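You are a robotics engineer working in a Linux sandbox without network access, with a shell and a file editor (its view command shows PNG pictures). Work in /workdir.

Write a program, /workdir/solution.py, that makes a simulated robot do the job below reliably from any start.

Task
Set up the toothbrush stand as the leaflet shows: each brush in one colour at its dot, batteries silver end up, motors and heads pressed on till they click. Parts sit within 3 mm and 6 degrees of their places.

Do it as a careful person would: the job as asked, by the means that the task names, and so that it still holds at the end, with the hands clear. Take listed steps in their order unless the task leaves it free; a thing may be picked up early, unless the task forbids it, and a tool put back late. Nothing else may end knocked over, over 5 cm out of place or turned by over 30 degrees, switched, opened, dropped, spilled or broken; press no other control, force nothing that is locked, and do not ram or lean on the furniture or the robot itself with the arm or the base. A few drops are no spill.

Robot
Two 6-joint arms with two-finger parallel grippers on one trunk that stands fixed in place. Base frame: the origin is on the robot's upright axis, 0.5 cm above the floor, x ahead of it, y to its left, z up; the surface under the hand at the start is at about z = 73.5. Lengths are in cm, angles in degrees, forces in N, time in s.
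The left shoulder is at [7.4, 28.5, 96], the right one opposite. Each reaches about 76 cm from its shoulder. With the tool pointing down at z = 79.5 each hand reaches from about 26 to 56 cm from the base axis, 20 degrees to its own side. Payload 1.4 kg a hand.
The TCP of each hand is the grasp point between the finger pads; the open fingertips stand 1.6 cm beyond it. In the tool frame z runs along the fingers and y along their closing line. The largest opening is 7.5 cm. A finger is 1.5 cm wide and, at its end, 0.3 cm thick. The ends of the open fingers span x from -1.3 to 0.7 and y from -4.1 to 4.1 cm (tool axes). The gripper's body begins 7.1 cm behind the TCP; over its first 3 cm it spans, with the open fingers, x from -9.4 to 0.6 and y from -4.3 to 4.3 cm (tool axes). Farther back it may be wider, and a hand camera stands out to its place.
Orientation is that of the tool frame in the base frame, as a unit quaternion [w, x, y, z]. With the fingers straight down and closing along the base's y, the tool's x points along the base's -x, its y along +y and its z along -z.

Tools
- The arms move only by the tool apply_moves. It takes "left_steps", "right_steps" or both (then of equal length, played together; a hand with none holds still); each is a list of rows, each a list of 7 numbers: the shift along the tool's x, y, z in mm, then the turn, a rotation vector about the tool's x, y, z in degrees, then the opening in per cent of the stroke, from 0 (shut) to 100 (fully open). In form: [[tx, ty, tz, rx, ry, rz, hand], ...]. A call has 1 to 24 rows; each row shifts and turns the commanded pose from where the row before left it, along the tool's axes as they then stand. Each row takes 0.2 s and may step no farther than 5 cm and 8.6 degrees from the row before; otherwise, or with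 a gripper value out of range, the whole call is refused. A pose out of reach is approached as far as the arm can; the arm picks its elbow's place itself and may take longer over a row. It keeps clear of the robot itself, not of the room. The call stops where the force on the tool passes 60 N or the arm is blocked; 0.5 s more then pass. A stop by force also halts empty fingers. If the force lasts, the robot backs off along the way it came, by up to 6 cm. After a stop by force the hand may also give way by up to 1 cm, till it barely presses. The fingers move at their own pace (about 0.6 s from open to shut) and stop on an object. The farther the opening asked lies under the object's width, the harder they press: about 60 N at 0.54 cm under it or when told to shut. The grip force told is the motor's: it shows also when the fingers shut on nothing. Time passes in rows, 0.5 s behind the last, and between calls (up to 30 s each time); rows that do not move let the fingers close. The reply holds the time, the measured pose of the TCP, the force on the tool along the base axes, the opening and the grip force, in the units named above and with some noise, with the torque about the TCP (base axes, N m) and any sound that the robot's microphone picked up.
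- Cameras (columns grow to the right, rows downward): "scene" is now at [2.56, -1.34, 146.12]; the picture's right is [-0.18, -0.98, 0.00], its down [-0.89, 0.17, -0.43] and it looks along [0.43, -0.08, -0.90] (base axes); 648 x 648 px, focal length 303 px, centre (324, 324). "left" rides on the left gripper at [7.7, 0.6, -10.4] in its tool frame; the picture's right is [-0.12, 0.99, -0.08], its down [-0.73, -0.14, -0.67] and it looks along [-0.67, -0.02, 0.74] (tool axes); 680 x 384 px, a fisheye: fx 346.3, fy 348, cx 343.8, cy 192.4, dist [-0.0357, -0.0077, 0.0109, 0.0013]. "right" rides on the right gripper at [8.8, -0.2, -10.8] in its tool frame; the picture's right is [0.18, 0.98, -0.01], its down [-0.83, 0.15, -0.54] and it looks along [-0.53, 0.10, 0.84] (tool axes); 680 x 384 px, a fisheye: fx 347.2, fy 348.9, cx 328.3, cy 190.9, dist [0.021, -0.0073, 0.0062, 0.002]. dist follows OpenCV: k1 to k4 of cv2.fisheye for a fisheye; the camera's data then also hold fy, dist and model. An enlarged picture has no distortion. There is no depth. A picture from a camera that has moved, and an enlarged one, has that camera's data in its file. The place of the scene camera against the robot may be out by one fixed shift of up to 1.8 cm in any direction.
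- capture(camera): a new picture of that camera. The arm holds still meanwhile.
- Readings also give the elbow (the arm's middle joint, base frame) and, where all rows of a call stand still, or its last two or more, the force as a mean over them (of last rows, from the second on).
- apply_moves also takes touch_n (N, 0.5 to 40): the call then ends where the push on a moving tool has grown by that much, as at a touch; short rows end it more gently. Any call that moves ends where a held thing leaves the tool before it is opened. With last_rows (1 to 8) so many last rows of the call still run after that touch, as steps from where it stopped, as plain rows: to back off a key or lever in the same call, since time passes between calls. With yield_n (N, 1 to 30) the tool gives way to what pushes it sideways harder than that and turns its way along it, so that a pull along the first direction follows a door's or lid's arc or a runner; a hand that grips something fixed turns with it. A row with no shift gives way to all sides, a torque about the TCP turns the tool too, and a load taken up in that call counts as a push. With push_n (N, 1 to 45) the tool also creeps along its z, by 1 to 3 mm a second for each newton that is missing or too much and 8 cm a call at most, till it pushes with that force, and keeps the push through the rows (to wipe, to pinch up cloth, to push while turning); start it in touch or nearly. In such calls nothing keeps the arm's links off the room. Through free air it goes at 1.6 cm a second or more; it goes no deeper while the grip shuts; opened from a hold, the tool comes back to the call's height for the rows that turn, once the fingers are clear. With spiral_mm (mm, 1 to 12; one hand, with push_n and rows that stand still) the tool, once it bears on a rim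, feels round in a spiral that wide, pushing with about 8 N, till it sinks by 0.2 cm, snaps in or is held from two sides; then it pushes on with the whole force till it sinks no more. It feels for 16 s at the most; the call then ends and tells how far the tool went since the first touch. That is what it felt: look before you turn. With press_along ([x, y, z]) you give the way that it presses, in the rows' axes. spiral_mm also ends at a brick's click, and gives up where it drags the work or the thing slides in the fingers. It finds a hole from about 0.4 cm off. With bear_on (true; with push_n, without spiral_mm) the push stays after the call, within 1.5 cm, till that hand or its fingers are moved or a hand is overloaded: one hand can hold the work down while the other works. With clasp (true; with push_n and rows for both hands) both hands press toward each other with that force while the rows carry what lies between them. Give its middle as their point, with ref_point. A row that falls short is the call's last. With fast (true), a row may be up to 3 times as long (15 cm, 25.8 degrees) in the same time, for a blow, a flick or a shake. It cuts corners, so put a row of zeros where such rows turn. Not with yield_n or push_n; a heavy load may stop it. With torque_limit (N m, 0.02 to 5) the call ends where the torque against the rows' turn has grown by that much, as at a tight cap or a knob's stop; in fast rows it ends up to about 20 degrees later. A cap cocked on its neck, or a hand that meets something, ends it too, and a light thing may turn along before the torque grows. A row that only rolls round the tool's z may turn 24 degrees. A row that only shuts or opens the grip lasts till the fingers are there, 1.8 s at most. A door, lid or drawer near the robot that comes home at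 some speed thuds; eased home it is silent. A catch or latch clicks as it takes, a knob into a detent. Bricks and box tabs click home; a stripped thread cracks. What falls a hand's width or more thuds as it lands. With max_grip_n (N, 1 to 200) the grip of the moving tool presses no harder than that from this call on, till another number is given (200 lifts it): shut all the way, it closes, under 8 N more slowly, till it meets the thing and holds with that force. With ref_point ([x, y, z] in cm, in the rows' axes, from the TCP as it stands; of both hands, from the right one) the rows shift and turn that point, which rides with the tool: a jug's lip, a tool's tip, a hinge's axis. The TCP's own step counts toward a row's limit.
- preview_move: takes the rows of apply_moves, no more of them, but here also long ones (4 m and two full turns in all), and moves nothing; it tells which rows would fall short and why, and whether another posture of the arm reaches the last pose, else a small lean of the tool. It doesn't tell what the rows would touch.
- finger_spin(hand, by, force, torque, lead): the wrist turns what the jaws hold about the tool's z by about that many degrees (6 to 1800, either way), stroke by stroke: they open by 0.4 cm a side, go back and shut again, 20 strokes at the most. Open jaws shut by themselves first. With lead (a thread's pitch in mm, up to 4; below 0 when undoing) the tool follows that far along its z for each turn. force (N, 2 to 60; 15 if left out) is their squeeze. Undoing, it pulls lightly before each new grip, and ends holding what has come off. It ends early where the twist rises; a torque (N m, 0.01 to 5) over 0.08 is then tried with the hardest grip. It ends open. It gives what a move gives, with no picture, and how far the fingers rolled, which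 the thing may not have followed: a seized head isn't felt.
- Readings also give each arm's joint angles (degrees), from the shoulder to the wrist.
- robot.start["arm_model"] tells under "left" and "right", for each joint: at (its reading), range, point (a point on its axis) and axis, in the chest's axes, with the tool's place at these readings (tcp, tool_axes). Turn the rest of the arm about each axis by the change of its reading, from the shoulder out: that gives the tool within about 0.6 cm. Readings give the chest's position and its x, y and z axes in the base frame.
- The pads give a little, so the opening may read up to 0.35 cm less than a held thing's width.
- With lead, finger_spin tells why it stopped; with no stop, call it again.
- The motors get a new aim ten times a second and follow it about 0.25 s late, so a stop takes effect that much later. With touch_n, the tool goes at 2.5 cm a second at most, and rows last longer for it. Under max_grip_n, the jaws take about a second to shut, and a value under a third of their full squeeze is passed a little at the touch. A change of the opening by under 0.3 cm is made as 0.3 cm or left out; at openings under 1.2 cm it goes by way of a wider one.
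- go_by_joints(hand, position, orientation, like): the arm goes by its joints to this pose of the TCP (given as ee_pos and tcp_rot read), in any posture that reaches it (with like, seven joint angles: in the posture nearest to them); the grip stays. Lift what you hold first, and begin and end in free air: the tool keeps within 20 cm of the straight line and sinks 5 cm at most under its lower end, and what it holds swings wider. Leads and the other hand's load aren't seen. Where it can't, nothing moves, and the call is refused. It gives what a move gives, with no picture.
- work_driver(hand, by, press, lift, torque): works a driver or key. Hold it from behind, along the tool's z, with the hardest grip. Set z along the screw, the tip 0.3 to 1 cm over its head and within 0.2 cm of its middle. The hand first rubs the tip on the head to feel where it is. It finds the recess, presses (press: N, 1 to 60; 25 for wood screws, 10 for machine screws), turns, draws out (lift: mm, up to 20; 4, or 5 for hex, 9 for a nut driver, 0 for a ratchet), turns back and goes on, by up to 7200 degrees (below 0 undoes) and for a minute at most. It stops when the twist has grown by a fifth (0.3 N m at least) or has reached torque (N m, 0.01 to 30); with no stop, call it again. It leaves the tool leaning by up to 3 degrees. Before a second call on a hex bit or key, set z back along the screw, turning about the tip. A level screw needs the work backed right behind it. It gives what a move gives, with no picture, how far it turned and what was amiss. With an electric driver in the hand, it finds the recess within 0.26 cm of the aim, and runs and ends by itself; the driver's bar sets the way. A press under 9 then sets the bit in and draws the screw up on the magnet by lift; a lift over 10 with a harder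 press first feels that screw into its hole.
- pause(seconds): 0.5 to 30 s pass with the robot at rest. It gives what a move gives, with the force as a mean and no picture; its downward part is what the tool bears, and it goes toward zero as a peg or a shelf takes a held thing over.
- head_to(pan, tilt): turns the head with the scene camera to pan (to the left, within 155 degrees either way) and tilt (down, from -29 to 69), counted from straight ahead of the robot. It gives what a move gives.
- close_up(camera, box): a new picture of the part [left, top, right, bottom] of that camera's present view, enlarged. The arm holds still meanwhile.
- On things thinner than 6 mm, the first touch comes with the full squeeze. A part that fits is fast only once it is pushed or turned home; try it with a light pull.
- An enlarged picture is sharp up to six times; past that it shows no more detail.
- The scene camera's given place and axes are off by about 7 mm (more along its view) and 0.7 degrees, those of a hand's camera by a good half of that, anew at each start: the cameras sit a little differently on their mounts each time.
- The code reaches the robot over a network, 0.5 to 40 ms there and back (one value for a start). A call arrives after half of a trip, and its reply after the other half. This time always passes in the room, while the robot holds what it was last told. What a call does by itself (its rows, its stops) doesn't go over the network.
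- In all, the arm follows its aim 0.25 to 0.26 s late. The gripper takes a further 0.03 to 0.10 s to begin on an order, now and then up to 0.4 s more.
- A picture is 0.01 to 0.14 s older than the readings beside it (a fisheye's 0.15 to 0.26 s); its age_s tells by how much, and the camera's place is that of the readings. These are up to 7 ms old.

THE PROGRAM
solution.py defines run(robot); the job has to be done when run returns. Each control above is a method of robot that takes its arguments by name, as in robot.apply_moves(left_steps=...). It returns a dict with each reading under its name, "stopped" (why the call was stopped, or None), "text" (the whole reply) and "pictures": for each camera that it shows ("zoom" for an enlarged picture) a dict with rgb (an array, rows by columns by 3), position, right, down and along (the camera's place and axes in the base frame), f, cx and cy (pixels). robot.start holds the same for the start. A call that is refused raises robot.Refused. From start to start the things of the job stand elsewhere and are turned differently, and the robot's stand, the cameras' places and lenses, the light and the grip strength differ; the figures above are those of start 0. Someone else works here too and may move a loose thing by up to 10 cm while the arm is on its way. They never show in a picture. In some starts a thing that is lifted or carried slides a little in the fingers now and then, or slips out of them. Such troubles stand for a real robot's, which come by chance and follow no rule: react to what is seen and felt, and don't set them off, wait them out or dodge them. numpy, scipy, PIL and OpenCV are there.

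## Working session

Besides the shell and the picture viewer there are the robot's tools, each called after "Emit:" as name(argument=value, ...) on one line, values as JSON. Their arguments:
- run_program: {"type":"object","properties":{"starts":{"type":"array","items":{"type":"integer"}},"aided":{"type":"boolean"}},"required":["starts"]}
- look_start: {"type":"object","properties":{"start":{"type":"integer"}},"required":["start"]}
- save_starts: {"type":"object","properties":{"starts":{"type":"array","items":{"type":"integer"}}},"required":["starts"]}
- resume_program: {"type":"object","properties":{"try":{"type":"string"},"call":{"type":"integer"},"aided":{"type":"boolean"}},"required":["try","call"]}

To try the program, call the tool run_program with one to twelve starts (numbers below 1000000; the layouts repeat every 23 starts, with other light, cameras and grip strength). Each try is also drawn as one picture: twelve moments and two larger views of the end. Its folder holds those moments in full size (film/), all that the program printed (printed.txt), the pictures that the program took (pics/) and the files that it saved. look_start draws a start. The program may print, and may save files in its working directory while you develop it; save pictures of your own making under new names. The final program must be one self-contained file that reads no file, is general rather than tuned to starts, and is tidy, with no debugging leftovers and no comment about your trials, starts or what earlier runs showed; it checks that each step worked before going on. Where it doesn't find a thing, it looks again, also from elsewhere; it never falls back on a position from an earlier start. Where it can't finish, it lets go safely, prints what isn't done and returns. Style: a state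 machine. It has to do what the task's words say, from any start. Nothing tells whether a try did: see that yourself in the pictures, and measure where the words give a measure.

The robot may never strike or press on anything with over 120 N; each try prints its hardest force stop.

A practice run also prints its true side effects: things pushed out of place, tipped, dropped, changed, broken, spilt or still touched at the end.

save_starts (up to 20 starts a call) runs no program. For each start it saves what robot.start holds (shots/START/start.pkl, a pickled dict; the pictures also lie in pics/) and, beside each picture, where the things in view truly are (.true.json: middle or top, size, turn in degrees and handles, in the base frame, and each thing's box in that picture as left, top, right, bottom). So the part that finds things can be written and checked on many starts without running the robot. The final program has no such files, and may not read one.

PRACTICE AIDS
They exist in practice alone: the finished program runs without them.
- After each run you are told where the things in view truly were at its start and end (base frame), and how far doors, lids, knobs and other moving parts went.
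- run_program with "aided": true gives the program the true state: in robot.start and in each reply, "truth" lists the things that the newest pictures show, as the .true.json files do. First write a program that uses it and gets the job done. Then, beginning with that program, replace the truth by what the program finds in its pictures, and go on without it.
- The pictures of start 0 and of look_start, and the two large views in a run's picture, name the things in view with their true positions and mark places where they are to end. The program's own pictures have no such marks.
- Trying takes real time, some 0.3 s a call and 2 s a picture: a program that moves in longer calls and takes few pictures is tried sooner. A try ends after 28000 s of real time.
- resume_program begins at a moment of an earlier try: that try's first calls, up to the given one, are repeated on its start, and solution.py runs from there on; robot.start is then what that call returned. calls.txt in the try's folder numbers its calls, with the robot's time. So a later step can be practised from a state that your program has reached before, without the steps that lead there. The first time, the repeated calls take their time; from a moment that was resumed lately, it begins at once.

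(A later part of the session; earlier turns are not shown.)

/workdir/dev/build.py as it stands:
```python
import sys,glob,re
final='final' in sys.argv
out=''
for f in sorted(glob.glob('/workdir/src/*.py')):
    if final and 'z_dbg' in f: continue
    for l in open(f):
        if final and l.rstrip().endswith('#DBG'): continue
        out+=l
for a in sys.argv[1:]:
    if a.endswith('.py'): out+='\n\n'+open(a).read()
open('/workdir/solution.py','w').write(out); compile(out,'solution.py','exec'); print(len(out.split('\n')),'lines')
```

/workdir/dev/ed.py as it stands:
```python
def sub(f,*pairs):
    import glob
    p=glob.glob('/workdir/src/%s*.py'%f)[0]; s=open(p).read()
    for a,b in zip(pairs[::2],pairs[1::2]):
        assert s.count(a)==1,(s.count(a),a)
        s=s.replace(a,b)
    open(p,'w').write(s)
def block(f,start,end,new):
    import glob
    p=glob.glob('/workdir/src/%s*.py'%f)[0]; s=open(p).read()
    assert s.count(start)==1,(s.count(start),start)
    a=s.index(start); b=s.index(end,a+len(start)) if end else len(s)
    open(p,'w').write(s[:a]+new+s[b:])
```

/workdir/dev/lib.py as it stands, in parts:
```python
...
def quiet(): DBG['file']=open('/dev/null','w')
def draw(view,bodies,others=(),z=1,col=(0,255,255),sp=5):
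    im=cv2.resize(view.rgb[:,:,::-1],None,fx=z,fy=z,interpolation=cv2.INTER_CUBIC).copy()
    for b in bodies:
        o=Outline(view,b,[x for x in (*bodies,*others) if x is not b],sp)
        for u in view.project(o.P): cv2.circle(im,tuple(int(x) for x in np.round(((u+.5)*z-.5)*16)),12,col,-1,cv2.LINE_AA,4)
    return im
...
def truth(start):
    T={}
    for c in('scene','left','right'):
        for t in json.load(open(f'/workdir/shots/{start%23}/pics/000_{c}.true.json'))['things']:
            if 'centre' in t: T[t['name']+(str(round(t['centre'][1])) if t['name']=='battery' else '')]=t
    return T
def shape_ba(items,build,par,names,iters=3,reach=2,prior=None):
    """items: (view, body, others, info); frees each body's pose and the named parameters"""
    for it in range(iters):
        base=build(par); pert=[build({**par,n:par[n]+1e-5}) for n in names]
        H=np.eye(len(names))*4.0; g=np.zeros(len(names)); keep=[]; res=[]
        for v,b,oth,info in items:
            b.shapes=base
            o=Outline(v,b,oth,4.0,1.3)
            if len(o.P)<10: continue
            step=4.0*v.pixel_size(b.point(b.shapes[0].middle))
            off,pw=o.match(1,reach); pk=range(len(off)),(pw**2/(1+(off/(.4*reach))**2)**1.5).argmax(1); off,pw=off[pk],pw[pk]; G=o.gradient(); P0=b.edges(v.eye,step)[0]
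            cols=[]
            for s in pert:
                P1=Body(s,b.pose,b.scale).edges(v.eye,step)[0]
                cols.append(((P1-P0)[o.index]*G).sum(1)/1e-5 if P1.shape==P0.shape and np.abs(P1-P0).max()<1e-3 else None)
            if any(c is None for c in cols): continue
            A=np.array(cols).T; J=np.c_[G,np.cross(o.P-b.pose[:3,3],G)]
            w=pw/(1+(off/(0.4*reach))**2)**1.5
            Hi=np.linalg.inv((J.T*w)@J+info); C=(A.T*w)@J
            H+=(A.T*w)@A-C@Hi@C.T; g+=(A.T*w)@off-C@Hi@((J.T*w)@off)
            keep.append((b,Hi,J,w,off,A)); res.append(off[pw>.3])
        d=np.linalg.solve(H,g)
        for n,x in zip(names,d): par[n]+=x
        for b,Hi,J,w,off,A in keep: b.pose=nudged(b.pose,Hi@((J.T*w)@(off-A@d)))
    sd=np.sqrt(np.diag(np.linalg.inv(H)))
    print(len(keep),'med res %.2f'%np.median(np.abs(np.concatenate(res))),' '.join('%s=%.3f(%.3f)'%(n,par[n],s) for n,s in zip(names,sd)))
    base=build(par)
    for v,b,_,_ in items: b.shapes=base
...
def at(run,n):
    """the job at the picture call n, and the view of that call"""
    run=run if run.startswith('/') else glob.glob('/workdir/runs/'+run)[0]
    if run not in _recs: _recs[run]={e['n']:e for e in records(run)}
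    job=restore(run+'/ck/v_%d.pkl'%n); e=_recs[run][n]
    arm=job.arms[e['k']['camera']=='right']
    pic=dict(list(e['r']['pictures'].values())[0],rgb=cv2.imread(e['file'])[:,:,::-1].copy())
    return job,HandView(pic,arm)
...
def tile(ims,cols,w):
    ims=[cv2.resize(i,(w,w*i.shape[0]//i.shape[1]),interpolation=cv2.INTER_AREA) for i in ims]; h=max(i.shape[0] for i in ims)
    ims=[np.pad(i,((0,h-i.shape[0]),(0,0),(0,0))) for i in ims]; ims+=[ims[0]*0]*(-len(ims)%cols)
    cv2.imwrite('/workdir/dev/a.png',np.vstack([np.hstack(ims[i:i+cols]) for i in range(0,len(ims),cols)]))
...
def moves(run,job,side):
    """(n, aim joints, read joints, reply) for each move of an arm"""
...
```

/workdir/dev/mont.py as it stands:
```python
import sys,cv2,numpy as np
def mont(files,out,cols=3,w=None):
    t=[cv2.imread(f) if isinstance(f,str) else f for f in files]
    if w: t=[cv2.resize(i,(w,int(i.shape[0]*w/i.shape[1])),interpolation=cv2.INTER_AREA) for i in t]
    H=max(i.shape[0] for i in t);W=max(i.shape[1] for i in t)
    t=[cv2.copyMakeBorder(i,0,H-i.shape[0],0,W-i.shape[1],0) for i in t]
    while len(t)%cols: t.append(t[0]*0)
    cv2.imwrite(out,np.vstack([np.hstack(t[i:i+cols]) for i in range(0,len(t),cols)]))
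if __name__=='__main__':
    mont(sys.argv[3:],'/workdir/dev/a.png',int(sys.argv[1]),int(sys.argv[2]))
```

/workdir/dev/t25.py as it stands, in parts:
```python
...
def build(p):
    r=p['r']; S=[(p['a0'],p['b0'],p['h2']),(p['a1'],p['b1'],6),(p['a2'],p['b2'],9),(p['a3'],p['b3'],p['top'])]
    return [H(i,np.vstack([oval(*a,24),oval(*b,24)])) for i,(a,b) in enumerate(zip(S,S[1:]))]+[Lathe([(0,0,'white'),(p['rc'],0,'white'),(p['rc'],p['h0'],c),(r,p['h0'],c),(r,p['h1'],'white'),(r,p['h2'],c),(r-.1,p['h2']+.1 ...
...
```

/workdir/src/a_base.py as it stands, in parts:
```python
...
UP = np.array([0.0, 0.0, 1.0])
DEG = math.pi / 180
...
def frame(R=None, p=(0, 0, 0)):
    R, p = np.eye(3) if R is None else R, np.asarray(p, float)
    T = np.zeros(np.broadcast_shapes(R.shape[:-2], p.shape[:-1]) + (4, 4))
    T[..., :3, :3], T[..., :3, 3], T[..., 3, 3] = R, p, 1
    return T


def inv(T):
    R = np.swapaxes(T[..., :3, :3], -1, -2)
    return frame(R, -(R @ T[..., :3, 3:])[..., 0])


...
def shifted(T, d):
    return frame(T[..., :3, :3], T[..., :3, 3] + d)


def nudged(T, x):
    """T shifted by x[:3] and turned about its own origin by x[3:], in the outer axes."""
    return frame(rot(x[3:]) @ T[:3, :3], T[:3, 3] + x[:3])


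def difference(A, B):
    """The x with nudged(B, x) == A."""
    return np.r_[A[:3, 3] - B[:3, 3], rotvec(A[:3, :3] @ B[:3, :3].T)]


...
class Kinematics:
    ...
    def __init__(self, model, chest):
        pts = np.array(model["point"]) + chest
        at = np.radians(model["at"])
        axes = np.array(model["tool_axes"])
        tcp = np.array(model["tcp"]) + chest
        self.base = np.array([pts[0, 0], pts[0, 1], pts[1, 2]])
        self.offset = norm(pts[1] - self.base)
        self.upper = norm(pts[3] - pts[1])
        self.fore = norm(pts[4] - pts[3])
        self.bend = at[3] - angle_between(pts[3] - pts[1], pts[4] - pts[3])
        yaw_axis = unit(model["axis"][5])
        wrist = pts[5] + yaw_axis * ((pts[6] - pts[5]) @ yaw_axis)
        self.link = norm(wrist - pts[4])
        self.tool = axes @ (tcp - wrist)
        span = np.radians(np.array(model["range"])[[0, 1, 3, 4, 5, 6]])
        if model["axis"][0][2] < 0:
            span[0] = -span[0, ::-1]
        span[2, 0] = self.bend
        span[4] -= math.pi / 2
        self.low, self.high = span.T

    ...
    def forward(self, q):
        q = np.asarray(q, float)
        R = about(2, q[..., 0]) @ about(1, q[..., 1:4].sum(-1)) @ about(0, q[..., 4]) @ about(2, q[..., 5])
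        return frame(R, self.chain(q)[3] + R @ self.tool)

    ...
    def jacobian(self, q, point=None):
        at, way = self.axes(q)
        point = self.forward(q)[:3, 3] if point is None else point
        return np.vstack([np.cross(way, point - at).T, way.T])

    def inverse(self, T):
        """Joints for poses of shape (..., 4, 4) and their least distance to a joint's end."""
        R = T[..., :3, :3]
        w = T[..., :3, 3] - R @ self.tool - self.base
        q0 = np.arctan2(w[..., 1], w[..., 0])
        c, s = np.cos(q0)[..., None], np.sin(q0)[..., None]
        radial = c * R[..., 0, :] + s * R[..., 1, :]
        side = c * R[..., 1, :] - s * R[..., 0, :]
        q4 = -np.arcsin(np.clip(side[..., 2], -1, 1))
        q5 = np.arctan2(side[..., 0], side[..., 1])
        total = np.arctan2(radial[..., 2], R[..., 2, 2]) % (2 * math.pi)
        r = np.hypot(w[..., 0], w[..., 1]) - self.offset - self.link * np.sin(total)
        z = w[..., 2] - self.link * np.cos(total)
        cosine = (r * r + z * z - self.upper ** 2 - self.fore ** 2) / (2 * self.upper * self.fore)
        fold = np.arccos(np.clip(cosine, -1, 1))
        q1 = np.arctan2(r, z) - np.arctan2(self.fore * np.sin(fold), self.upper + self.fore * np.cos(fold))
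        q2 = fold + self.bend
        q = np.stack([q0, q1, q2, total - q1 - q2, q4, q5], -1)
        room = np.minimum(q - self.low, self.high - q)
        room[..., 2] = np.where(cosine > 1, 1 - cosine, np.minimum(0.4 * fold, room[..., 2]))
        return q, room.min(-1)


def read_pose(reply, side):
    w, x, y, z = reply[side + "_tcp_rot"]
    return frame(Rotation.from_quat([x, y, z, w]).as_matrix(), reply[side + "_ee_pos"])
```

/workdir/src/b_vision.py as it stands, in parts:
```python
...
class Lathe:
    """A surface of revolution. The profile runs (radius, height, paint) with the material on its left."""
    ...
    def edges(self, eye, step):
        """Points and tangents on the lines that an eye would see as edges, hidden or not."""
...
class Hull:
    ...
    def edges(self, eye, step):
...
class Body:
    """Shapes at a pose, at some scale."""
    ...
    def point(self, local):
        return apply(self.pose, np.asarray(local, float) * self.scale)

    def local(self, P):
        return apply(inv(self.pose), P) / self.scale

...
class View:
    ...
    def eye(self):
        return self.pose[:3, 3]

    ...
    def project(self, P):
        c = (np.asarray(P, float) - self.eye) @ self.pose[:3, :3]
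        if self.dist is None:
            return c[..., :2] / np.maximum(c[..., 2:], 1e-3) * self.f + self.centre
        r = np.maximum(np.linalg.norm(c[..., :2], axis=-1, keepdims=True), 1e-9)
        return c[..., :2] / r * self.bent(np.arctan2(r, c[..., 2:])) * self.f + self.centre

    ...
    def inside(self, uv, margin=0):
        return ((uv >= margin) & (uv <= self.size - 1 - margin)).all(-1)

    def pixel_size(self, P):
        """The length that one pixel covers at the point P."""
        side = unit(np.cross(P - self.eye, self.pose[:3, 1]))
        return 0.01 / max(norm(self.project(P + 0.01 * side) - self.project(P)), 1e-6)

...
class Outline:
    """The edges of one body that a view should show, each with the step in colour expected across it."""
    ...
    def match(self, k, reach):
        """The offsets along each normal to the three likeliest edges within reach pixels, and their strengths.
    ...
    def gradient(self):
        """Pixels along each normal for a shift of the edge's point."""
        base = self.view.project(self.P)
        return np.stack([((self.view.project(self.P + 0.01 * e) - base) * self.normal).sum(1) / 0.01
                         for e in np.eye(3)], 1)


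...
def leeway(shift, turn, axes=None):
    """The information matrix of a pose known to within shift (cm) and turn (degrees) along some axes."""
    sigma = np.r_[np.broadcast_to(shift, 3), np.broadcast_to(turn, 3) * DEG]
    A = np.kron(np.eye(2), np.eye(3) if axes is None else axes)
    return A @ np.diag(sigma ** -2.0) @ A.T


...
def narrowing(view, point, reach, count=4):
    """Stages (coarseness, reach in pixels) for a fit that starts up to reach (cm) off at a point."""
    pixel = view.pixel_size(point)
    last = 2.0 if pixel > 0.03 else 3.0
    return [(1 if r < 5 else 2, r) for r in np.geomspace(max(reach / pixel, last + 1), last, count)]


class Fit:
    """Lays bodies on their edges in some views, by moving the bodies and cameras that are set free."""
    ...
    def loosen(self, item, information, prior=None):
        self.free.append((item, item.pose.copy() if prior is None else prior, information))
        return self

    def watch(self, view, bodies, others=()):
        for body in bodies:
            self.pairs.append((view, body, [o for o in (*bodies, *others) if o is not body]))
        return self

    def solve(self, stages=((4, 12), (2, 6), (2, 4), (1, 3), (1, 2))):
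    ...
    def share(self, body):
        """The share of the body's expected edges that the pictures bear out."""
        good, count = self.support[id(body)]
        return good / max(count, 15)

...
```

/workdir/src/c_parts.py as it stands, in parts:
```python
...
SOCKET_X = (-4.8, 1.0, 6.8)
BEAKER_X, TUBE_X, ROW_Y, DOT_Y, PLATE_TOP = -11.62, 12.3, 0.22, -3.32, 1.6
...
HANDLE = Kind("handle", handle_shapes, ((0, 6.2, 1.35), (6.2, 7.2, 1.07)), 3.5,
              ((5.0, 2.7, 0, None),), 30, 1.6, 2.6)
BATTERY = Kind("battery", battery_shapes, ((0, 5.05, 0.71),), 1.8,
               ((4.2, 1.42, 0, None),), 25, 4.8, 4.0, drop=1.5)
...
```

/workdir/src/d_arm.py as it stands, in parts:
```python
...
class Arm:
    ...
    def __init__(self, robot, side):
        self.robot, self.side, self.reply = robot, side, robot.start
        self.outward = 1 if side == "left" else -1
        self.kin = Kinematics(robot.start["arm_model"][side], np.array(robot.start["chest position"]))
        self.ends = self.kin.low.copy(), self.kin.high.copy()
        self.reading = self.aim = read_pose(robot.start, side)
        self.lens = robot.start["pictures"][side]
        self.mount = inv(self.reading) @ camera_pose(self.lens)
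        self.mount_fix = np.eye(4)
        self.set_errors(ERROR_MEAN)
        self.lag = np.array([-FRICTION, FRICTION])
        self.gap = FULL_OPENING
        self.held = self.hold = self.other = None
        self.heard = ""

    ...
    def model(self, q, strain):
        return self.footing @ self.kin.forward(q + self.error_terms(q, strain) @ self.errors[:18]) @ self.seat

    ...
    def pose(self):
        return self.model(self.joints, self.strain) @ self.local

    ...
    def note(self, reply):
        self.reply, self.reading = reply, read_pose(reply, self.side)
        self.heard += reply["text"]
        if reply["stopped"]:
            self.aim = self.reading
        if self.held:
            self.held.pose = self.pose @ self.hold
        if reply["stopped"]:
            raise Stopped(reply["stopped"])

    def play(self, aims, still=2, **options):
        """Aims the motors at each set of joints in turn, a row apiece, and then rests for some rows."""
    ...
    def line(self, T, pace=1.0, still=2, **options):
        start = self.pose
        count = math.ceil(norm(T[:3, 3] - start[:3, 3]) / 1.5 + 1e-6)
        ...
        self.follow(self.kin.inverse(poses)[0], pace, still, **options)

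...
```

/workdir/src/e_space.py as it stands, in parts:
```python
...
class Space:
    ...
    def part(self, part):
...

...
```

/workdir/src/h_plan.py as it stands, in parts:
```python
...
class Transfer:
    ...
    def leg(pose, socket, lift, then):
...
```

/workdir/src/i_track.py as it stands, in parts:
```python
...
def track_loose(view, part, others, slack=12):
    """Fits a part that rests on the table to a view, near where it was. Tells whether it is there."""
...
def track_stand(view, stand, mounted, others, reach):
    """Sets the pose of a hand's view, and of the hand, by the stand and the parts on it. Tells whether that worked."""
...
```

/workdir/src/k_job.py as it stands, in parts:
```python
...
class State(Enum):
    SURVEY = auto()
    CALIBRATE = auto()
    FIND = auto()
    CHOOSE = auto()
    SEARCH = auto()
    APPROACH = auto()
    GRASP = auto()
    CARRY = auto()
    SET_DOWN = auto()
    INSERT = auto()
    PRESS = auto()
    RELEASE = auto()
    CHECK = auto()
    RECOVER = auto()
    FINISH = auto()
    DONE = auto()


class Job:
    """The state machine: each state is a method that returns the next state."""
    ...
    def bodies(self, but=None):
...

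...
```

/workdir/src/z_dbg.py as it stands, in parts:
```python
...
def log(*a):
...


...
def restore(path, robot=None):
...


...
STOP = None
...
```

```bash
cd /workdir && python3 - <<'EOF'
exec(open('/workdir/dev/ed.py').read())
sub('a','''        if model["axis"][0][2] < 0:
            span[0] = -span[0, ::-1]
''','''        self.sense = np.ones(6)
        if model["axis"][0][2] < 0:
            span[0], self.sense[[0, 4, 5]] = -span[0, ::-1], -1
''','''        return q, room.min(-1)


def read_pose(reply, side):
    w, x, y, z = reply[side + "_tcp_rot"]
    return frame(Rotation.from_quat([x, y, z, w]).as_matrix(), reply[side + "_ee_pos"])
''','''        return q, room.min(-1)

    def read(self, reply, side):
        """The pose that best agrees with a reply's rounded joint angles and tool position."""
        q = self.sense * np.radians(np.delete(reply[side + "_joint angles"], 2) - [0, 0, 0, 0, 90, 0])
        J, miss = self.jacobian(q)[:3], reply[side + "_ee_pos"] - self.forward(q)[:3, 3]
        return self.forward(q + J.T @ np.linalg.solve(J @ J.T + 300 * np.eye(3), miss))
''')
sub('d','self.reading = self.aim = read_pose(robot.start, side)','self.reading = self.aim = self.kin.read(robot.start, side)','reply, read_pose(reply, self.side)','reply, self.kin.read(reply, self.side)')
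EOF
cat >> dev/lib.py <<'EOF'
def read_pose(reply, side):
    w, x, y, z = reply[side + "_tcp_rot"]
    return frame(Rotation.from_quat([x, y, z, w]).as_matrix(), reply[side + "_ee_pos"])
EOF
cat > dev/x.py <<'EOF'
RESUME='/workdir/runs/013_start10/ck/ck_181.pkl'
def experiment(job):
    arm=job.leg.arm; arm.kin.sense=np.ones(6)
    arm.line(shifted(arm.pose,1.5*UP),0.5,3); arm.play([arm.joints],2); q0=arm.joints
    for hold,amps in ((1,np.arange(1.0,3.1,0.25)),(2,np.arange(0.7,2.0,0.15))):
      for js in ((3,4),(0,2),(1,5)):
        for A in amps:
            out=[]
            for s in (1,1,1,-1,-1,-1):
                q=arm.joints; d=np.zeros(6); d[list(js)]=s*A*DEG
                arm.play([q+d]*hold+[q],0); out.append((arm.joints-q)/DEG)
            out=np.array(out); rest=[j for j in range(6) if j not in js]
            log(hold,js,A,(100*out[:,js[0]]).astype(int),(100*out[:,js[1]]).astype(int),np.abs(out[:,rest]).max())
        arm.play([q0],2)
Job.run=experiment
EOF
python3 dev/build.py dev/x.py
```

```text
2254 lines
```

Emit:
resume_program(try="013_start10", call=181)

```text
start 10: the program ran to its end; ended at 709 s after 332 calls; force stops 0; side effects: brushes cell0 is still touched; picture: runs/016_start10/film.png
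truly, at the start (base frame, cm): toothbrush stand middle [39.2, 10.1, 75.1], turned -85.0 degrees; blue brush handle middle [26.8, 37.9, 76.5], turned 23.0 degrees; battery middle [45.5, -30.7, 75.5], turned 51.0 degrees; red brush handle middle [54.4, 42.9, 76.5], turned -155.0 degrees; battery middle [42.9, -35.4, 75.5], turned 43.0 degrees; green brush handle middle [52.3, 3.8, 76.5], turned -76.0 degrees; battery middle [62.8, -25.2, 75.5], turned -41.0 degrees; yellow rinsing beaker middle [25.4, -3.3, 77.2], turned 4.0 degrees; teal toothpaste tube middle [33.9, -18.7, 78.6], turned -173.0 degrees; blue brush motor middle [37.5, 30.5, 74.4], turned -88.0 degrees; blue brush head middle [53.3, -16.3, 76.9], turned -109.0 degrees; red brush motor middle [51.3, 14.8, 74.4], turned 73.0 degrees; red brush head middle [51.9, -20.3, 76.9], turned -109.0 degrees; green brush motor middle [45.8, 44.2, 76.5], turned -102.0 degrees; green brush head middle [54.7, -12.2, 76.9], turned -109.0 degrees; toothbrush leaflet middle [71.0, 10.1, 87.5], turned -88.0 degrees
truly, at the end (base frame, cm): toothbrush stand middle [39.2, 10.1, 75.1], turned -85.0 degrees; blue brush handle middle [39.1, 14.4, 78.0], turned -81.0 degrees; battery middle [39.7, 3.5, 87.4], turned 88.0 degrees; red brush handle middle [39.6, 9.0, 78.0], turned -166.0 degrees; battery middle [42.9, -35.4, 75.5], turned 43.0 degrees; green brush handle middle [40.1, 3.6, 78.0], turned -82.0 degrees; battery middle [62.8, -25.2, 75.5], turned -41.0 degrees; yellow rinsing beaker middle [25.4, -3.3, 77.2], turned 4.0 degrees; teal toothpaste tube middle [33.9, -18.7, 78.6], turned -173.0 degrees; blue brush motor middle [37.5, 30.5, 74.4], turned -88.0 degrees; blue brush head middle [53.3, -16.3, 76.9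], turned -109.0 degrees; red brush motor middle [51.3, 14.8, 74.4], turned 73.0 degrees; red brush head middle [51.9, -20.3, 76.9], turned -109.0 degrees; green brush motor middle [45.8, 44.2, 76.5], turned -102.0 degrees; green brush head middle [54.7, -12.2, 76.9], turned -109.0 degrees; spares holder middle [50.8, -15.4, 74.2], turned -109.0 degrees
```

```bash
cd /workdir && cut -c7-170 runs/016_start10/log.txt | tr -s ' '; python3 dev/mont.py 3 520 runs/013_start10/ov/{181,205,218}.jpg
```

```text
1 (3, 4) 1.00 [19 0 16 -8 0 -9] [0 0 0 0 0 2] 0.06
1 (3, 4) 1.25 [ 6 37 60 -8 -14 -11] [ 1 0 0 -9 0 -9] 0.10
1 (3, 4) 1.50 [ 43 38 20 -23 -46 -18] [ 9 0 8 -9 -9 -10] 0.23
1 (3, 4) 1.75 [ 29 71 40 -55 -36 -14] [ 10 10 20 -28 -20 -29] 0.12
1 (3, 4) 2.00 [ 71 10 59 -20 -47 -10] [ 29 38 11 -48 -30 -49] 0.04
1 (3, 4) 2.25 [ 63 56 49 -51 -48 -40] [ 59 28 41 -50 -40 -49] 0.17
1 (3, 4) 2.50 [110 61 60 -47 -36 -37] [ 69 49 40 -69 -70 -69] 0.07
1 (3, 4) 2.75 [ 71 69 88 -77 -40 -63] [ 68 59 58 -68 -69 -59] 0.08
1 (3, 4) 3.00 [ 81 100 98 -31 -89 -51] [ 60 78 69 -78 -70 -50] 0.05
1 (0, 2) 1.00 [ 1 1 0 -20 -15 -13] [58 22 50 0 0 0] 0.12
1 (0, 2) 1.25 [ -1 2 4 -22 -19 -21] [ 80 43 0 -1 0 -10] 0.04
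1 (0, 2) 1.50 [ 14 3 0 -38 -37 -35] [ 50 18 22 -15 4 0] 0.05
1 (0, 2) 1.75 [ 20 11 10 -73 -38 -46] [ 37 88 69 -39 9 0] 0.07
1 (0, 2) 2.00 [ 38 32 23 -74 -53 -50] [ 63 75 52 -8 -20 -55] 0.07
1 (0, 2) 2.25 [ 19 35 44 -74 -75 -71] [ 64 -9 65 -5 -1 -12] 0.09
1 (0, 2) 2.50 [ 41 49 43 -46 -68 -67] [111 98 75 -42 -62 -97] 0.32
1 (0, 2) 2.75 [ 45 50 36 -48 -75 -72] [ 70 78 88 -26 -58 4] 0.10
1 (0, 2) 3.00 [ 31 41 42 -63 -87 -72] [ 74 138 50 -110 -86 -69] 0.14
1 (1, 5) 1.00 [-2 0 0 -1 2 0] [ 0 0 -9 0 0 0] 0.13
1 (1, 5) 1.25 [ 0 0 0 0 0 -2] [ 0 0 0 -10 -10 -9] 0.24
1 (1, 5) 1.50 [ 0 0 0 0 -1 0] [ 0 0 0 -9 -9 -10] 0.07
1 (1, 5) 1.75 [ 1 0 0 -1 -1 0] [ 0 10 9 -30 -19 -9] 0.24
1 (1, 5) 2.00 [ 3 3 0 -4 2 -1] [ 10 19 10 -30 -30 -39] 0.23
1 (1, 5) 2.25 [10 -1 3 0 0 0] [ 10 19 9 -39 -29 -40] 0.07
1 (1, 5) 2.50 [ 6 6 0 -1 1 -1] [ 40 30 29 -59 -59 -50] 0.13
1 (1, 5) 2.75 [ 0 28 0 0 0 -1] [ 40 40 29 -59 -49 -49] 0.18
1 (1, 5) 3.00 [ 9 35 5 -2 0 0] [ 69 49 40 -79 -69 -60] 0.23
2 (3, 4) 0.70 [ 48 61 62 -19 0 0] [-9 0 0 0 0 0] 0.20
2 (3, 4) 0.85 [50 61 35 0 -4 5] [0 1 0 0 0 0] 0.46
2 (3, 4) 1.00 [106 77 80 -10 0 -15] [ 10 19 10 -18 -10 -9] 0.21
2 (3, 4) 1.15 [ 74 84 85 0 -12 -8] [ 18 19 10 -19 -9 -9] 0.04
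2 (3, 4) 1.30 [ 84 131 90 0 2 8] [ 19 31 9 -20 -19 -10] 0.49
2 (3, 4) 1.45 [120 121 17 -6 3 34] [ 49 40 39 -59 -51 -38] 0.70
2 (3, 4) 1.60 [18 -3 5 -8 -1 0] [ 49 60 59 -59 -50 -60] 0.62
2 (3, 4) 1.75 [-13 34 1 -21 -39 -10] [ 70 61 59 -50 -60 -69] 0.60
2 (3, 4) 1.90 [ 33 11 1 -38 9 -9] [ 49 70 70 -80 -79 -60] 0.62
2 (0, 2) 0.70 [ -3 0 0 -28 -30 -25] [ 27 12 -9 -31 -8 0] 0.20
2 (0, 2) 0.85 [-14 -4 0 -43 -32 -32] [ 12 21 -2 -74 -7 -18] 0.13
2 (0, 2) 1.00 [ -8 0 0 -46 -39 -47] [ -32 44 9 -170 -132 -141] 0.52
2 (0, 2) 1.15 [ 7 3 2 -79 -58 -60] [ 14 0 0 -131 -60 -131] 0.78
2 (0, 2) 1.30 [ 27 18 17 -60 -64 -67] [ 31 -20 -131 -58 -142 -88] 1.04
2 (0, 2) 1.45 [ 32 30 24 -55 -58 -59] [ -90 -97 58 -111 -218 -228] 2.02
2 (0, 2) 1.60 [ 26 28 14 -73 -51 -67] [ 94 -76 40 -161 120 -139] 1.11
2 (0, 2) 1.75 [ 21 29 28 -69 -70 -81] [ 141 120 148 -140 -31 0] 0.28
2 (0, 2) 1.90 [ 4 0 25 -76 -71 -79] [ 159 -147 90 87 -89 -58] 0.69
2 (1, 5) 0.70 [ 4 0 0 -1 0 0] [-10 0 0 0 0 0] 0.43
2 (1, 5) 0.85 [ 0 -1 2 -1 0 0] [ 0 0 0 -10 -9 -9] 0.26
2 (1, 5) 1.00 [0 0 0 0 1 0] [ 0 0 0 -29 -20 -30] 0.36
2 (1, 5) 1.15 [-2 2 1 -1 0 -4] [ 0 0 10 -19 -19 -20] 1.23
2 (1, 5) 1.30 [24 46 8 -1 0 1] [ 0 0 0 -20 -10 -19] 0.73
2 (1, 5) 1.45 [ 0 20 23 1 -7 -5] [ 29 29 20 -50 -39 -40] 1.89
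2 (1, 5) 1.60 [ 97 59 97 7 -14 2] [ 9 20 29 -49 -50 -49] 2.81
2 (1, 5) 1.75 [117 -3 64 -45 -26 -41] [ 29 20 29 -59 -50 -49] 2.42
2 (1, 5) 1.90 [ 70 19 27 10 0 -98] [ 30 49 20 -79 -60 -79] 2.58
```

View /workdir/dev/a.png

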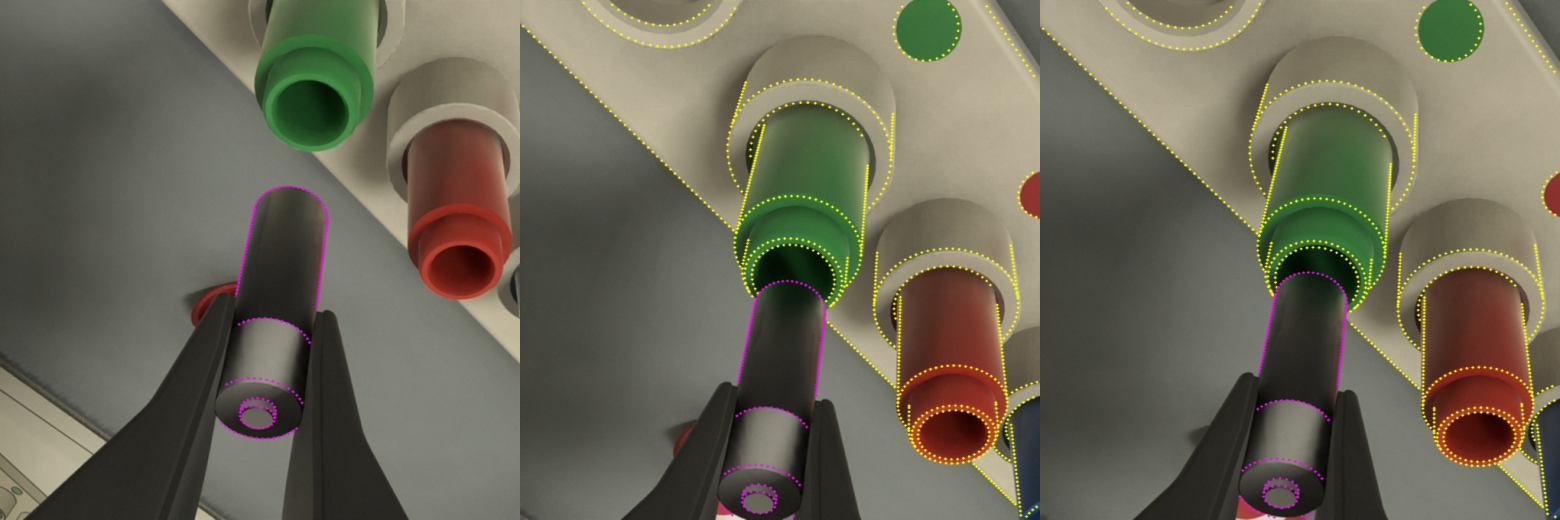

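```bash
cd /workdir && cat > dev/t31.py <<'EOF'
exec(open('/workdir/dev/lib.py').read())
job=restore('runs/013_start10/ck/ck_181.pkl'); k=job.arms[1].kin; M=moves('runs/016_start10',job,'right'); t=0
for i,(n,a,q,r) in enumerate(M):
    if i in list(range(2,8))+list(range(196,202))+list(range(len(M)-20,len(M))):
        print(n,'%.1f'%(r['time_s']-t),(q/DEG)[1:4].round(1),((a-q)/DEG)[1:4],difference(k.forward(q),k.forward(a))[:3],'%.2f'%((q-a)[1:4].sum()/DEG),r['right_wrist_force'],r['right_wrist_torque'])
    t=r['time_s']
EOF
python3 dev/t31.py | tr -s ' '
```

```text
184 1.1 [51.5 45.2 72.9] [-0.05 0.07 -0.25] [-0.07 -0.05 -0.01] 0.23 [1.2, 0.9, 0.0] [0.0, -0.02, -0.02]
185 1.0 [51.5 45.3 72.8] [-0.01 0.02 -0.03] [-0. -0.01 0. ] 0.02 [-1.0, -1.6, -0.8] [0.0, 0.0, -0.01]
186 0.9 [51.5 45.2 73. ] [-0.03 0.07 -0.19] [-0.05 -0.03 0. ] 0.15 [1.5, 1.8, 0.9] [-0.02, -0.01, -0.01]
187 0.9 [51.6 45.1 73. ] [-0.08 0.14 -0.03] [0. 0.05 0. ] -0.04 [1.4, 1.8, 0.3] [0.03, 0.0, -0.02]
188 0.9 [51.3 45.6 72.7] [ 0.15 -0.27 0.23] [-0. 0.01 0. ] -0.11 [1.7, 1.2, 0.8] [0.0, 0.02, -0.07]
189 0.9 [51.5 45.3 72.7] [ 0.02 -0.06 0.14] [ 0.07 -0.01 -0.01] -0.10 [2.2, 2.9, 0.0] [0.02, -0.02, 0.01]
378 1.1 [52.6 43.6 84.4] [-0.06 0.15 -0.17] [-0.04 0.01 0.02] 0.09 [-4.2, -4.2, -2.4] [0.05, -0.03, -0.02]
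379 1.2 [52.5 43. 85.5] [-0.02 0.72 -1.21] [-0.08 -0.28 0.34] 0.51 [-3.8, -4.3, -2.0] [-0.04, -0.02, -0.01]
380 1.2 [52.3 43.1 86.5] [ 0.2 -0.13 -0.97] [-0.22 -0.4 0.18] 0.90 [-4.1, -4.1, -2.0] [-0.08, -0.01, 0.01]
381 1.1 [52.4 43.6 86.8] [ 0.07 -0.78 -0.08] [-0.14 -0.29 -0.21] 0.79 [-5.4, -4.4, -2.5] [0.02, -0.03, -0.05]
382 1.1 [52.5 43.1 86.8] [0. 0.35 0.07] [-0. 0.22 0.11] -0.42 [0.4, 2.6, -0.1] [0.02, 0.02, -0.03]
383 1.1 [52.5 43.1 86.9] [ 0.03 -0.01 -0.05] [-0.14 0.11 0.02] 0.04 [-2.1, -1.8, -0.9] [0.04, -0.01, 0.0]
494 1.1 [53.6 32.9 82.6] [ 0.44 0.49 -0.26] [ 0.07 -0. 0.56] -0.68 [-2.2, -2.1, -1.2] [0.01, -0.04, 0.02]
495 1.1 [54.9 30.8 83.9] [-0.92 1.37 -0.9 ] [-0.01 -0.01 -0.16] 0.45 [4.8, 4.4, 1.7] [-0.01, 0.07, -0.02]
496 1.3 [55.3 30.7 84. ] [-0.37 0.04 -0.02] [-0.02 0.01 -0.27] 0.35 [-3.8, -3.5, -3.4] [0.02, -0.04, -0.04]
497 1.3 [56.7 28. 85.6] [-1.2 2.25 -1.26] [ 0.04 0.07 -0.01] 0.20 [-6.1, -5.3, -2.9] [0.05, -0.04, 0.0]
498 1.1 [56.3 26.3 86.2] [ 0.17 2.13 -0.88] [0.18 0.13 1.02] -1.42 [1.3, 1.6, 1.8] [0.0, 0.0, -0.01]
499 1.1 [56.7 22.4 87.8] [-0.15 3.37 -1.36] [0.24 0.15 1.27] -1.86 [-0.9, 1.4, 0.7] [-0.02, -0.03, 0.01]
500 1.1 [56. 24.6 86.9] [ 0.4 -1.56 0.59] [-0.06 -0.13 -0.32] 0.57 [2.8, 4.4, 1.9] [-0.06, 0.03, -0.02]
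501 1.1 [57. 23.6 87.1] [-0.5 0.08 0.29] [ 0.09 0.12 -0.37] 0.13 [-2.2, -0.6, -1.8] [0.05, -0.04, -0.06]
502 1.2 [57. 23.1 87.2] [ 0.59 -0.76 0.66] [0.05 0.08 0.17] -0.49 [-3.7, -1.6, -1.6] [0.04, -0.02, -0.03]
503 1.4 [58.3 24.2 87.5] [-0.75 -2.23 0.4 ] [-0.3 -0.28 -1.52] 2.58 [1.9, 2.3, -1.3] [-0.03, 0.02, -0.03]
504 1.2 [57.8 24.6 87.3] [ 0.46 -0.19 0.04] [-0.01 -0.02 0.28] -0.30 [2.7, 3.1, 1.2] [-0.01, -0.01, 0.04]
505 1.1 [57.4 24. 87.5] [ 0.36 0.59 -0.19] [0.09 0.02 0.53] -0.76 [-3.4, -2.5, -1.8] [0.06, -0.05, 0.01]
506 1.2 [57.3 21.8 88.1] [ 0.21 2.01 -0.44] [0.27 0.18 1. ] -1.78 [-3.6, -3.8, -0.7] [0.03, -0.07, 0.04]
507 1.1 [57.5 23. 87.5] [-0.35 -0.82 0.29] [-0.06 -0.05 -0.62] 0.88 [-2.6, -2.2, -2.7] [0.01, -0.05, -0.08]
508 1.1 [57.8 22.9 87.5] [-0.02 -0.53 0.39] [-0.01 0.05 -0.23] 0.16 [-2.5, -1.0, -0.2] [0.01, -0.03, -0.06]
509 1.2 [58.7 21. 88.4] [-0.66 1.49 -0.65] [0.05 0.07 0.08] -0.18 [-4.7, -3.6, -2.4] [0.05, -0.03, -0.02]
510 1.1 [58.1 23.1 87.6] [ 0.15 -1.3 0.37] [-0.09 -0.15 -0.42] 0.79 [3.4, 2.9, -0.1] [-0.02, 0.07, 0.04]
511 1.1 [58.4 23.4 88. ] [ 0. -0.83 -0.13] [-0.14 -0.23 -0.34] 0.96 [2.8, 2.8, 0.9] [-0.06, 0.04, 0.03]
512 1.1 [57.1 26.6 86.7] [ 1.29 -3.18 1.21] [-0.19 -0.24 -0.27] 0.68 [-0.9, 0.8, 1.0] [-0.01, 0.03, 0.04]
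513 1.1 [53.2 44.8 73.2] [-1.74 0.46 -0.63] [-0.26 -0.11 -1.19] 1.91 [6.9, 6.9, 1.4] [-0.01, 0.03, 0.05]
```

```bash
cd /workdir
cat > dev/t32.py <<'EOF'
exec(open('/workdir/dev/lib.py').read())
quiet()
items=[]
for run in ('013_start10','013_start6'):
    ns=sorted(int(f.split('v_')[1][:-4]) for f in glob.glob('runs/%s/ck/v_*.pkl'%run))
    for n in ns[::2]:
        job,v=at(run,n); H=[p for p in job.world.parts if p.state=='home']
        if not H or job.state.name not in('CARRY','INSERT','CHECK'): continue
        oth=[p for p in job.world.parts if p.state!='missing']
        if not track_stand(v,job.world.stand,[],oth,0.6): continue
        for p in H:
            if v.inside(v.project(p.point([[0,0,3],[0,0,7]])),20).all():
                o=[*v.screens,job.world.stand,*[x for x in oth if x is not p]]
                Fit().loosen(p,leeway([.3,.3,.5],.1)).watch(v,[p],o).solve(narrowing(v,p.middle,.15))
                print(run[-2:],n,p.colour[0],job.world.stand.local(p.pose[:3,3])-[SOCKET_X[p.socket],ROW_Y,1.6],'%.0f'%(v.eye[2]-p.pose[2,3]),end=' | ')
for s in range(0,23,2):
    T=truth(s); print(s,T['toothbrush stand']['size'],[t['size'] for n,t in T.items() if 'tube' in n or 'beaker' in n or 'red brush handle' in n])
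EOF
python3 dev/t32.py | tr -s ' '; grep calibration runs/013*/log.txt | cut -c1-100
```

```text
10 107 b [-0.06 -0.04 0.23] 17 | 10 119 b [-0.08 -0.02 0.25] 19 | 10 126 b [-0.06 -0.04 0.23] 17 | 10 135 b [-0.08 -0.04 0.27] 20 | 10 159 r [ 0.01 -0.04 0.13] 16 | 10 168 r [-0.02 -0.05 0.24] 19 | 10 181 r [ 0.1 -0.08 0.28] 23 | 10 181 g [-0.13 0.1 0.1 ] 23 | 10 193 r [ 0.17 -0.08 0.32] 20 | 10 193 g [ 0.06 -0.11 0.53] 20 | 10 205 r [-0.01 0. 0.29] 20 | 10 205 g [ 0.07 -0.11 0.33] 20 | 10 212 r [-0.1 0.04 0.12] 22 | 10 212 g [-0.14 0.09 -0.01] 22 | 10 223 r [ 0.17 -0.08 0.33] 20 | 10 223 g [ 0.1 -0.14 0.35] 20 | 10 230 r [ 0.2 -0.13 0.43] 23 | 10 230 g [-0.06 0.03 0.21] 23 | 10 239 r [-0.03 0.01 0.27] 20 | 10 239 g [ 0.07 -0.13 0.32] 20 | 10 248 r [ 0.16 -0.09 0.32] 20 | 10 248 g [ 0.09 -0.15 0.34] 20 | 10 255 r [-0.12 0.04 0.1 ] 23 | 10 255 g [ 0.03 -0.08 0.14] 23 | 10 263 r [ 0.16 -0.08 0.32] 20 | 10 263 g [ 0.1 -0.13 0.56] 20 | 10 270 r [ 0.15 -0.08 0.3 ] 22 | 10 270 g [-0.01 -0.02 0.3 ] 22 | 10 282 r [ 0.17 -0.1 0.35] 20 | 10 282 g [ 0.05 -0.14 0.33] 20 | t6 90 b [-0.06 -0.04 0.25] 20 | t6 124 r [-0.01 -0.07 0.22] 19 | 0 [29.8, 9.4, 4.2] [[2.7, 2.7, 7.2], [5.7, 5.7, 8.5], [4.6, 3.2, 11.5]]
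2 [28.6, 9.1, 4.0] [[2.6, 2.6, 6.9], [5.4, 5.4, 8.2], [4.4, 3.1, 11.1]]
4 [28.3, 9.0, 4.0] [[2.5, 2.5, 6.8], [5.4, 5.4, 8.1], [4.4, 3.1, 10.9]]
6 [30.9, 9.8, 4.3] [[2.8, 2.8, 7.4], [5.9, 5.9, 8.8], [4.8, 3.4, 11.9]]
8 [28.4, 9.0, 4.0] [[2.6, 2.6, 6.8], [5.4, 5.4, 8.1], [4.4, 3.1, 11.0]]
10 [28.3, 9.0, 4.0] [[2.6, 2.6, 6.8], [5.4, 5.4, 8.1], [4.4, 3.1, 11.0]]
12 [29.3, 9.3, 4.1] [[2.6, 2.6, 7.0], [5.6, 5.6, 8.4], [4.5, 3.2, 11.3]]
14 [28.9, 9.2, 4.1] [[2.6, 2.6, 6.9], [5.5, 5.5, 8.3], [4.5, 3.1, 11.2]]
16 [28.9, 9.2, 4.1] [[2.6, 2.6, 6.9], [5.5, 5.5, 8.3], [4.5, 3.1, 11.2]]
18 [29.4, 9.3, 4.1] [[2.6, 2.6, 7.1], [5.6, 5.6, 8.4], [4.6, 3.2, 11.4]]
20 [27.7, 8.8, 3.9] [[2.5, 2.5, 6.7], [5.3, 5.3, 7.9], [4.3, 3.0, 10.7]]
22 [28.7, 9.1, 4.0] [[2.6, 2.6, 6.9], [5.4, 5.4, 8.2], [4.5, 3.1, 11.1]]
runs/013_start10/log.txt:[42] calibration 9 [39.02 10.12 73.21] -84.52 0.932 sd [0.38 0.31 0.31 0.34
runs/013_start10/log.txt:[42] calibration 9 [39.02 10.12 73.2 ] -84.52 0.933 sd [0.38 0.31 0.31 0.34
runs/013_start10/log.txt:[57] calibration 15 [38.86 10.17 73.24] -84.46 0.931 sd [0.34 0.3  0.27 0.2
runs/013_start6/log.txt:[42] calibration 9 [45.34  0.76 73.45] -88.98 1.018 sd [0.39 0.33 0.33 0.34 
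runs/013_start6/log.txt:[42] calibration 9 [45.19  0.81 73.63] -89.03 1.012 sd [0.38 0.33 0.33 0.34 
runs/013_start6/log.txt:[57] calibration 15 [45.01  0.85 73.21] -89.00 1.014 sd [0.33 0.31 0.21 0.29
```

```bash
cd /workdir && cat > dev/t33.py <<'EOF'
exec(open('/workdir/dev/lib.py').read())
quiet(); ims=[]
for run,n,h in (('013_start6',85,6.7),('013_start6',85,0.3),('013_start10',175,4.6),('013_start10',181,4.6),('013_start10',181,0.3),('013_start10',175,0.3)):
    job,v=at(run,n); p=job.leg.part
    Fit().loosen(p,leeway(1,2)).watch(v,[p],v.screens).solve(narrowing(v,p.middle,.3))
    c=v.project(p.point(h*UP)).astype(int); r=int(1.35*p.kind.radius/v.pixel_size(p.point(h*UP)))
    im=draw(v,[p],v.screens,z=4,sp=9); im=np.uint8(255*(im/255)**.6)
    ims.append(im[4*max(c[1]-r,0):4*(c[1]+r),4*(c[0]-r):4*(c[0]+r)])
tile(ims,3,500)
EOF
python3 dev/t33.py
```

```text
(no output)
```

View /workdir/dev/a.png

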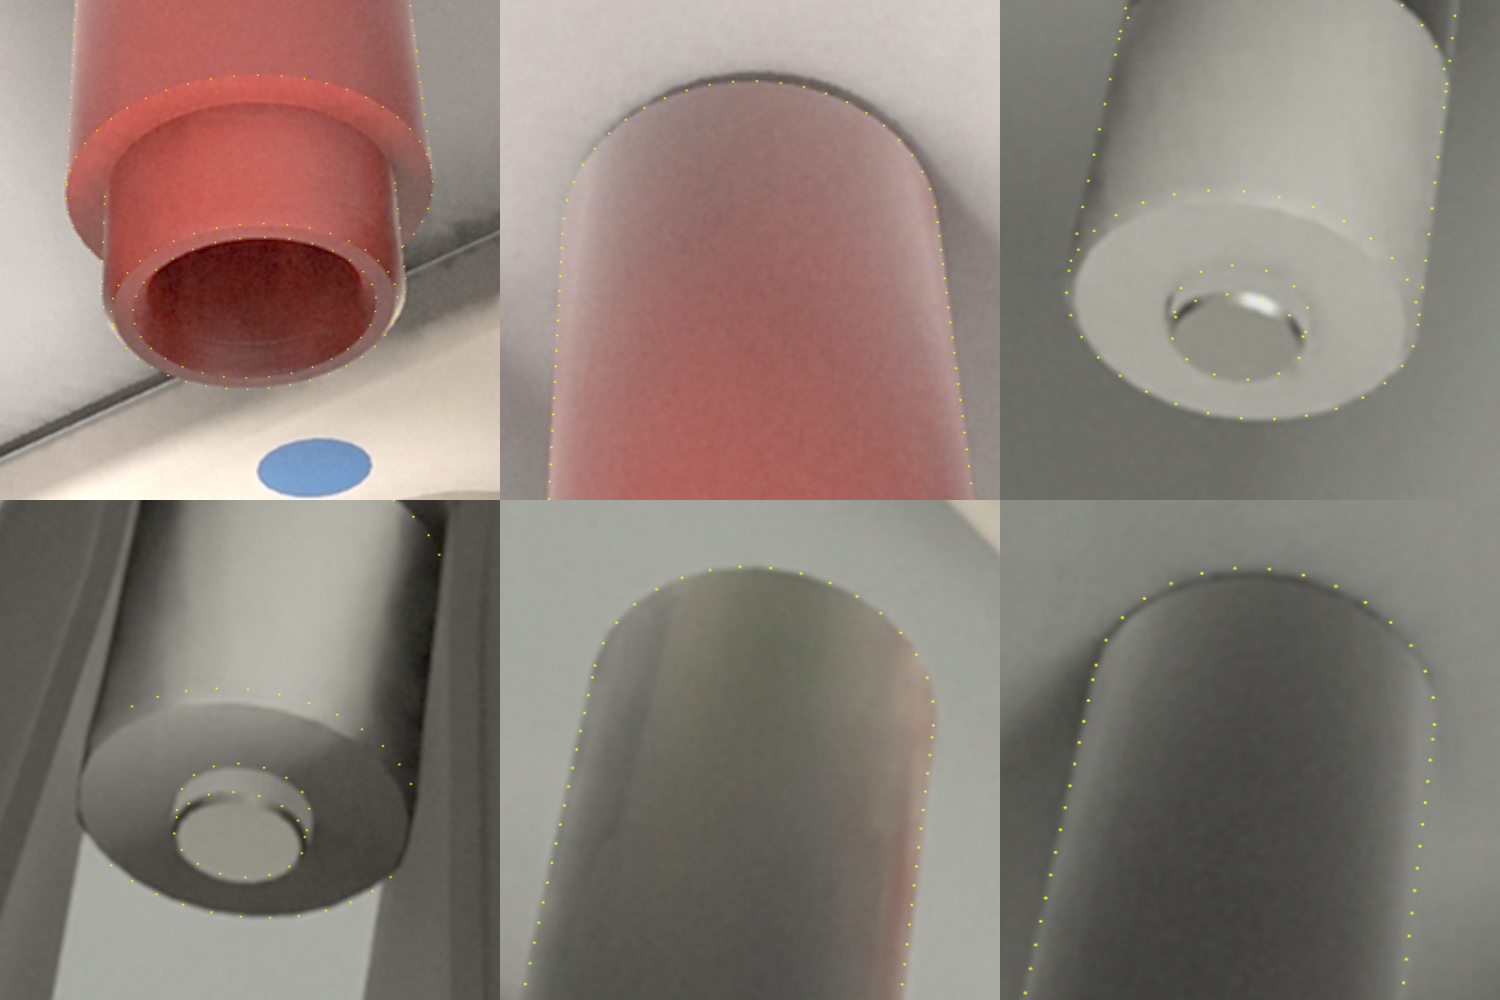

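```bash
cd /workdir && cat > dev/ba.py <<'EOF'
exec(open('/workdir/dev/lib.py').read())
quiet()
def gather(kind,runs,every=1,states=('APPROACH','GRASP','CARRY','INSERT')):
    items=[]
    for run in [r for g in runs for r in sorted(glob.glob('/workdir/runs/'+g))]:
        ns=sorted(int(f.split('v_')[1][:-4]) for f in glob.glob(run+'/ck/v_*.pkl')); last=None; cnt=0
        for n in ns:
            job=restore(run+'/ck/v_%d.pkl'%n)
            if not job.leg or job.leg.part.kind is not kind or job.state.name not in states: continue
            cnt=cnt+1 if job.state.name==last else 0; last=job.state.name
            if cnt>1 or (last=='CARRY' and cnt==0): continue
            job,v=at(run,n); p=job.leg.part; p.shapes=kind.shapes(p.colour); oth=[*v.screens,*job.bodies(p)]
            if p.state=='loose' and not track_loose(v,p,job.bodies(p)): continue
            f=Fit().loosen(p,leeway(1,1)).watch(v,[p],oth).solve(narrowing(v,p.middle,.3))
            if f.share(p)>.6: items.append((v,p,oth,leeway(1,[.5,.5,5])))
    return items[::every]
def fit_shapes(items,build,par,names):
    for it in range(3):
        H=np.eye(len(names))*25.0; g=np.zeros(len(names)); keep=[]; res=[]
        for v,b,oth,info in items:
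            b.shapes=build(par,b.colour); o=Outline(v,b,oth,4.0,1.3)
            if len(o.P)<10: continue
            step=4.0*v.pixel_size(b.point(b.shapes[0].middle))
            off,pw=o.match(1,3); pk=range(len(off)),(pw**2/(1+(off/1.5)**2)**1.5).argmax(1); off,pw=off[pk],pw[pk]
            G=o.gradient(); P0=b.edges(v.eye,step)[0]
            Ps=[Body(build({**par,n:par[n]+1e-5},b.colour),b.pose,b.scale).edges(v.eye,step)[0] for n in names]
            if any(P.shape!=P0.shape or np.abs(P-P0).max()>1e-2 for P in Ps): continue
            A=np.array([((P-P0)[o.index]*G).sum(1)/1e-5 for P in Ps]).T; J=np.c_[G,np.cross(o.P-b.pose[:3,3],G)]
            w=pw/(1+(off/1.2)**2)**1.5; Hi=np.linalg.inv((J.T*w)@J+info); C=(A.T*w)@J
            H+=(A.T*w)@A-C@Hi@C.T; g+=(A.T*w)@off-C@Hi@((J.T*w)@off); keep.append((b,Hi,J,w,off,A)); res.append(off[pw>.3])
        d=np.linalg.solve(H,g)
        for n,x in zip(names,d): par[n]+=x
        for b,Hi,J,w,off,A in keep: b.pose=nudged(b.pose,Hi@((J.T*w)@(off-A@d)))
    print(len(keep),'med res %.2f'%np.median(np.abs(np.concatenate(res))),' '.join('%s=%.3f(%.3f)'%(n,par[n],s) for n,s in zip(names,np.sqrt(np.diag(np.linalg.inv(H))))))
def lathe(text):
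    return lambda par,c: [Lathe(eval(text,dict(par,c=c)))]
EOF
cat > dev/t33.py <<'EOF'
exec(open('/workdir/dev/ba.py').read())
it=gather(HANDLE,['013*']); par=dict(f=.15,s=6.2,n=1.07,k=7.05,t=1.0,m=.85,R=1.35,R0=1.35)
for i in range(2): fit_shapes(it,lathe('[(0,0,c),(1.25,0,c),(R0,f,c),(R,s,c),(n,s,c),(n,k,c),(t,7.2,c),(m,7.2,c),(.76,3.2,c),(0,3.2,c)]'),par,'s n k t m R R0'.split())
it=gather(BATTERY,['013*']); par=dict(R=.7,s=3.6,R2=.705,h=4.9,t=.665,n=.275,m=.245)
for i in range(2): fit_shapes(it,lathe('[(0,0,c),(.66,0,c),(R,.04,c),(R,s,"silver"),(R2,h-.04,"silver"),(t,h,"steel"),(n,h,"silver"),(n,5.02,"silver"),(m,5.05,"steel"),(0,5.05,c)]'),par,list(par))
EOF
python3 dev/t33.py
```

```text
32 med res 0.17 s=6.192(0.001) n=1.070(0.001) k=7.076(0.004) t=0.987(0.001) m=0.850(0.001) R=1.359(0.001) R0=1.359(0.001)
32 med res 0.16 s=6.192(0.001) n=1.070(0.001) k=7.078(0.004) t=0.987(0.001) m=0.850(0.001) R=1.360(0.001) R0=1.360(0.001)
17 med res 0.22 R=0.719(0.001) s=3.624(0.003) R2=0.704(0.002) h=4.952(0.002) t=0.672(0.002) n=0.278(0.001) m=0.244(0.001)
17 med res 0.16 R=0.723(0.001) s=3.623(0.003) R2=0.710(0.003) h=4.957(0.003) t=0.678(0.002) n=0.280(0.001) m=0.254(0.002)
```

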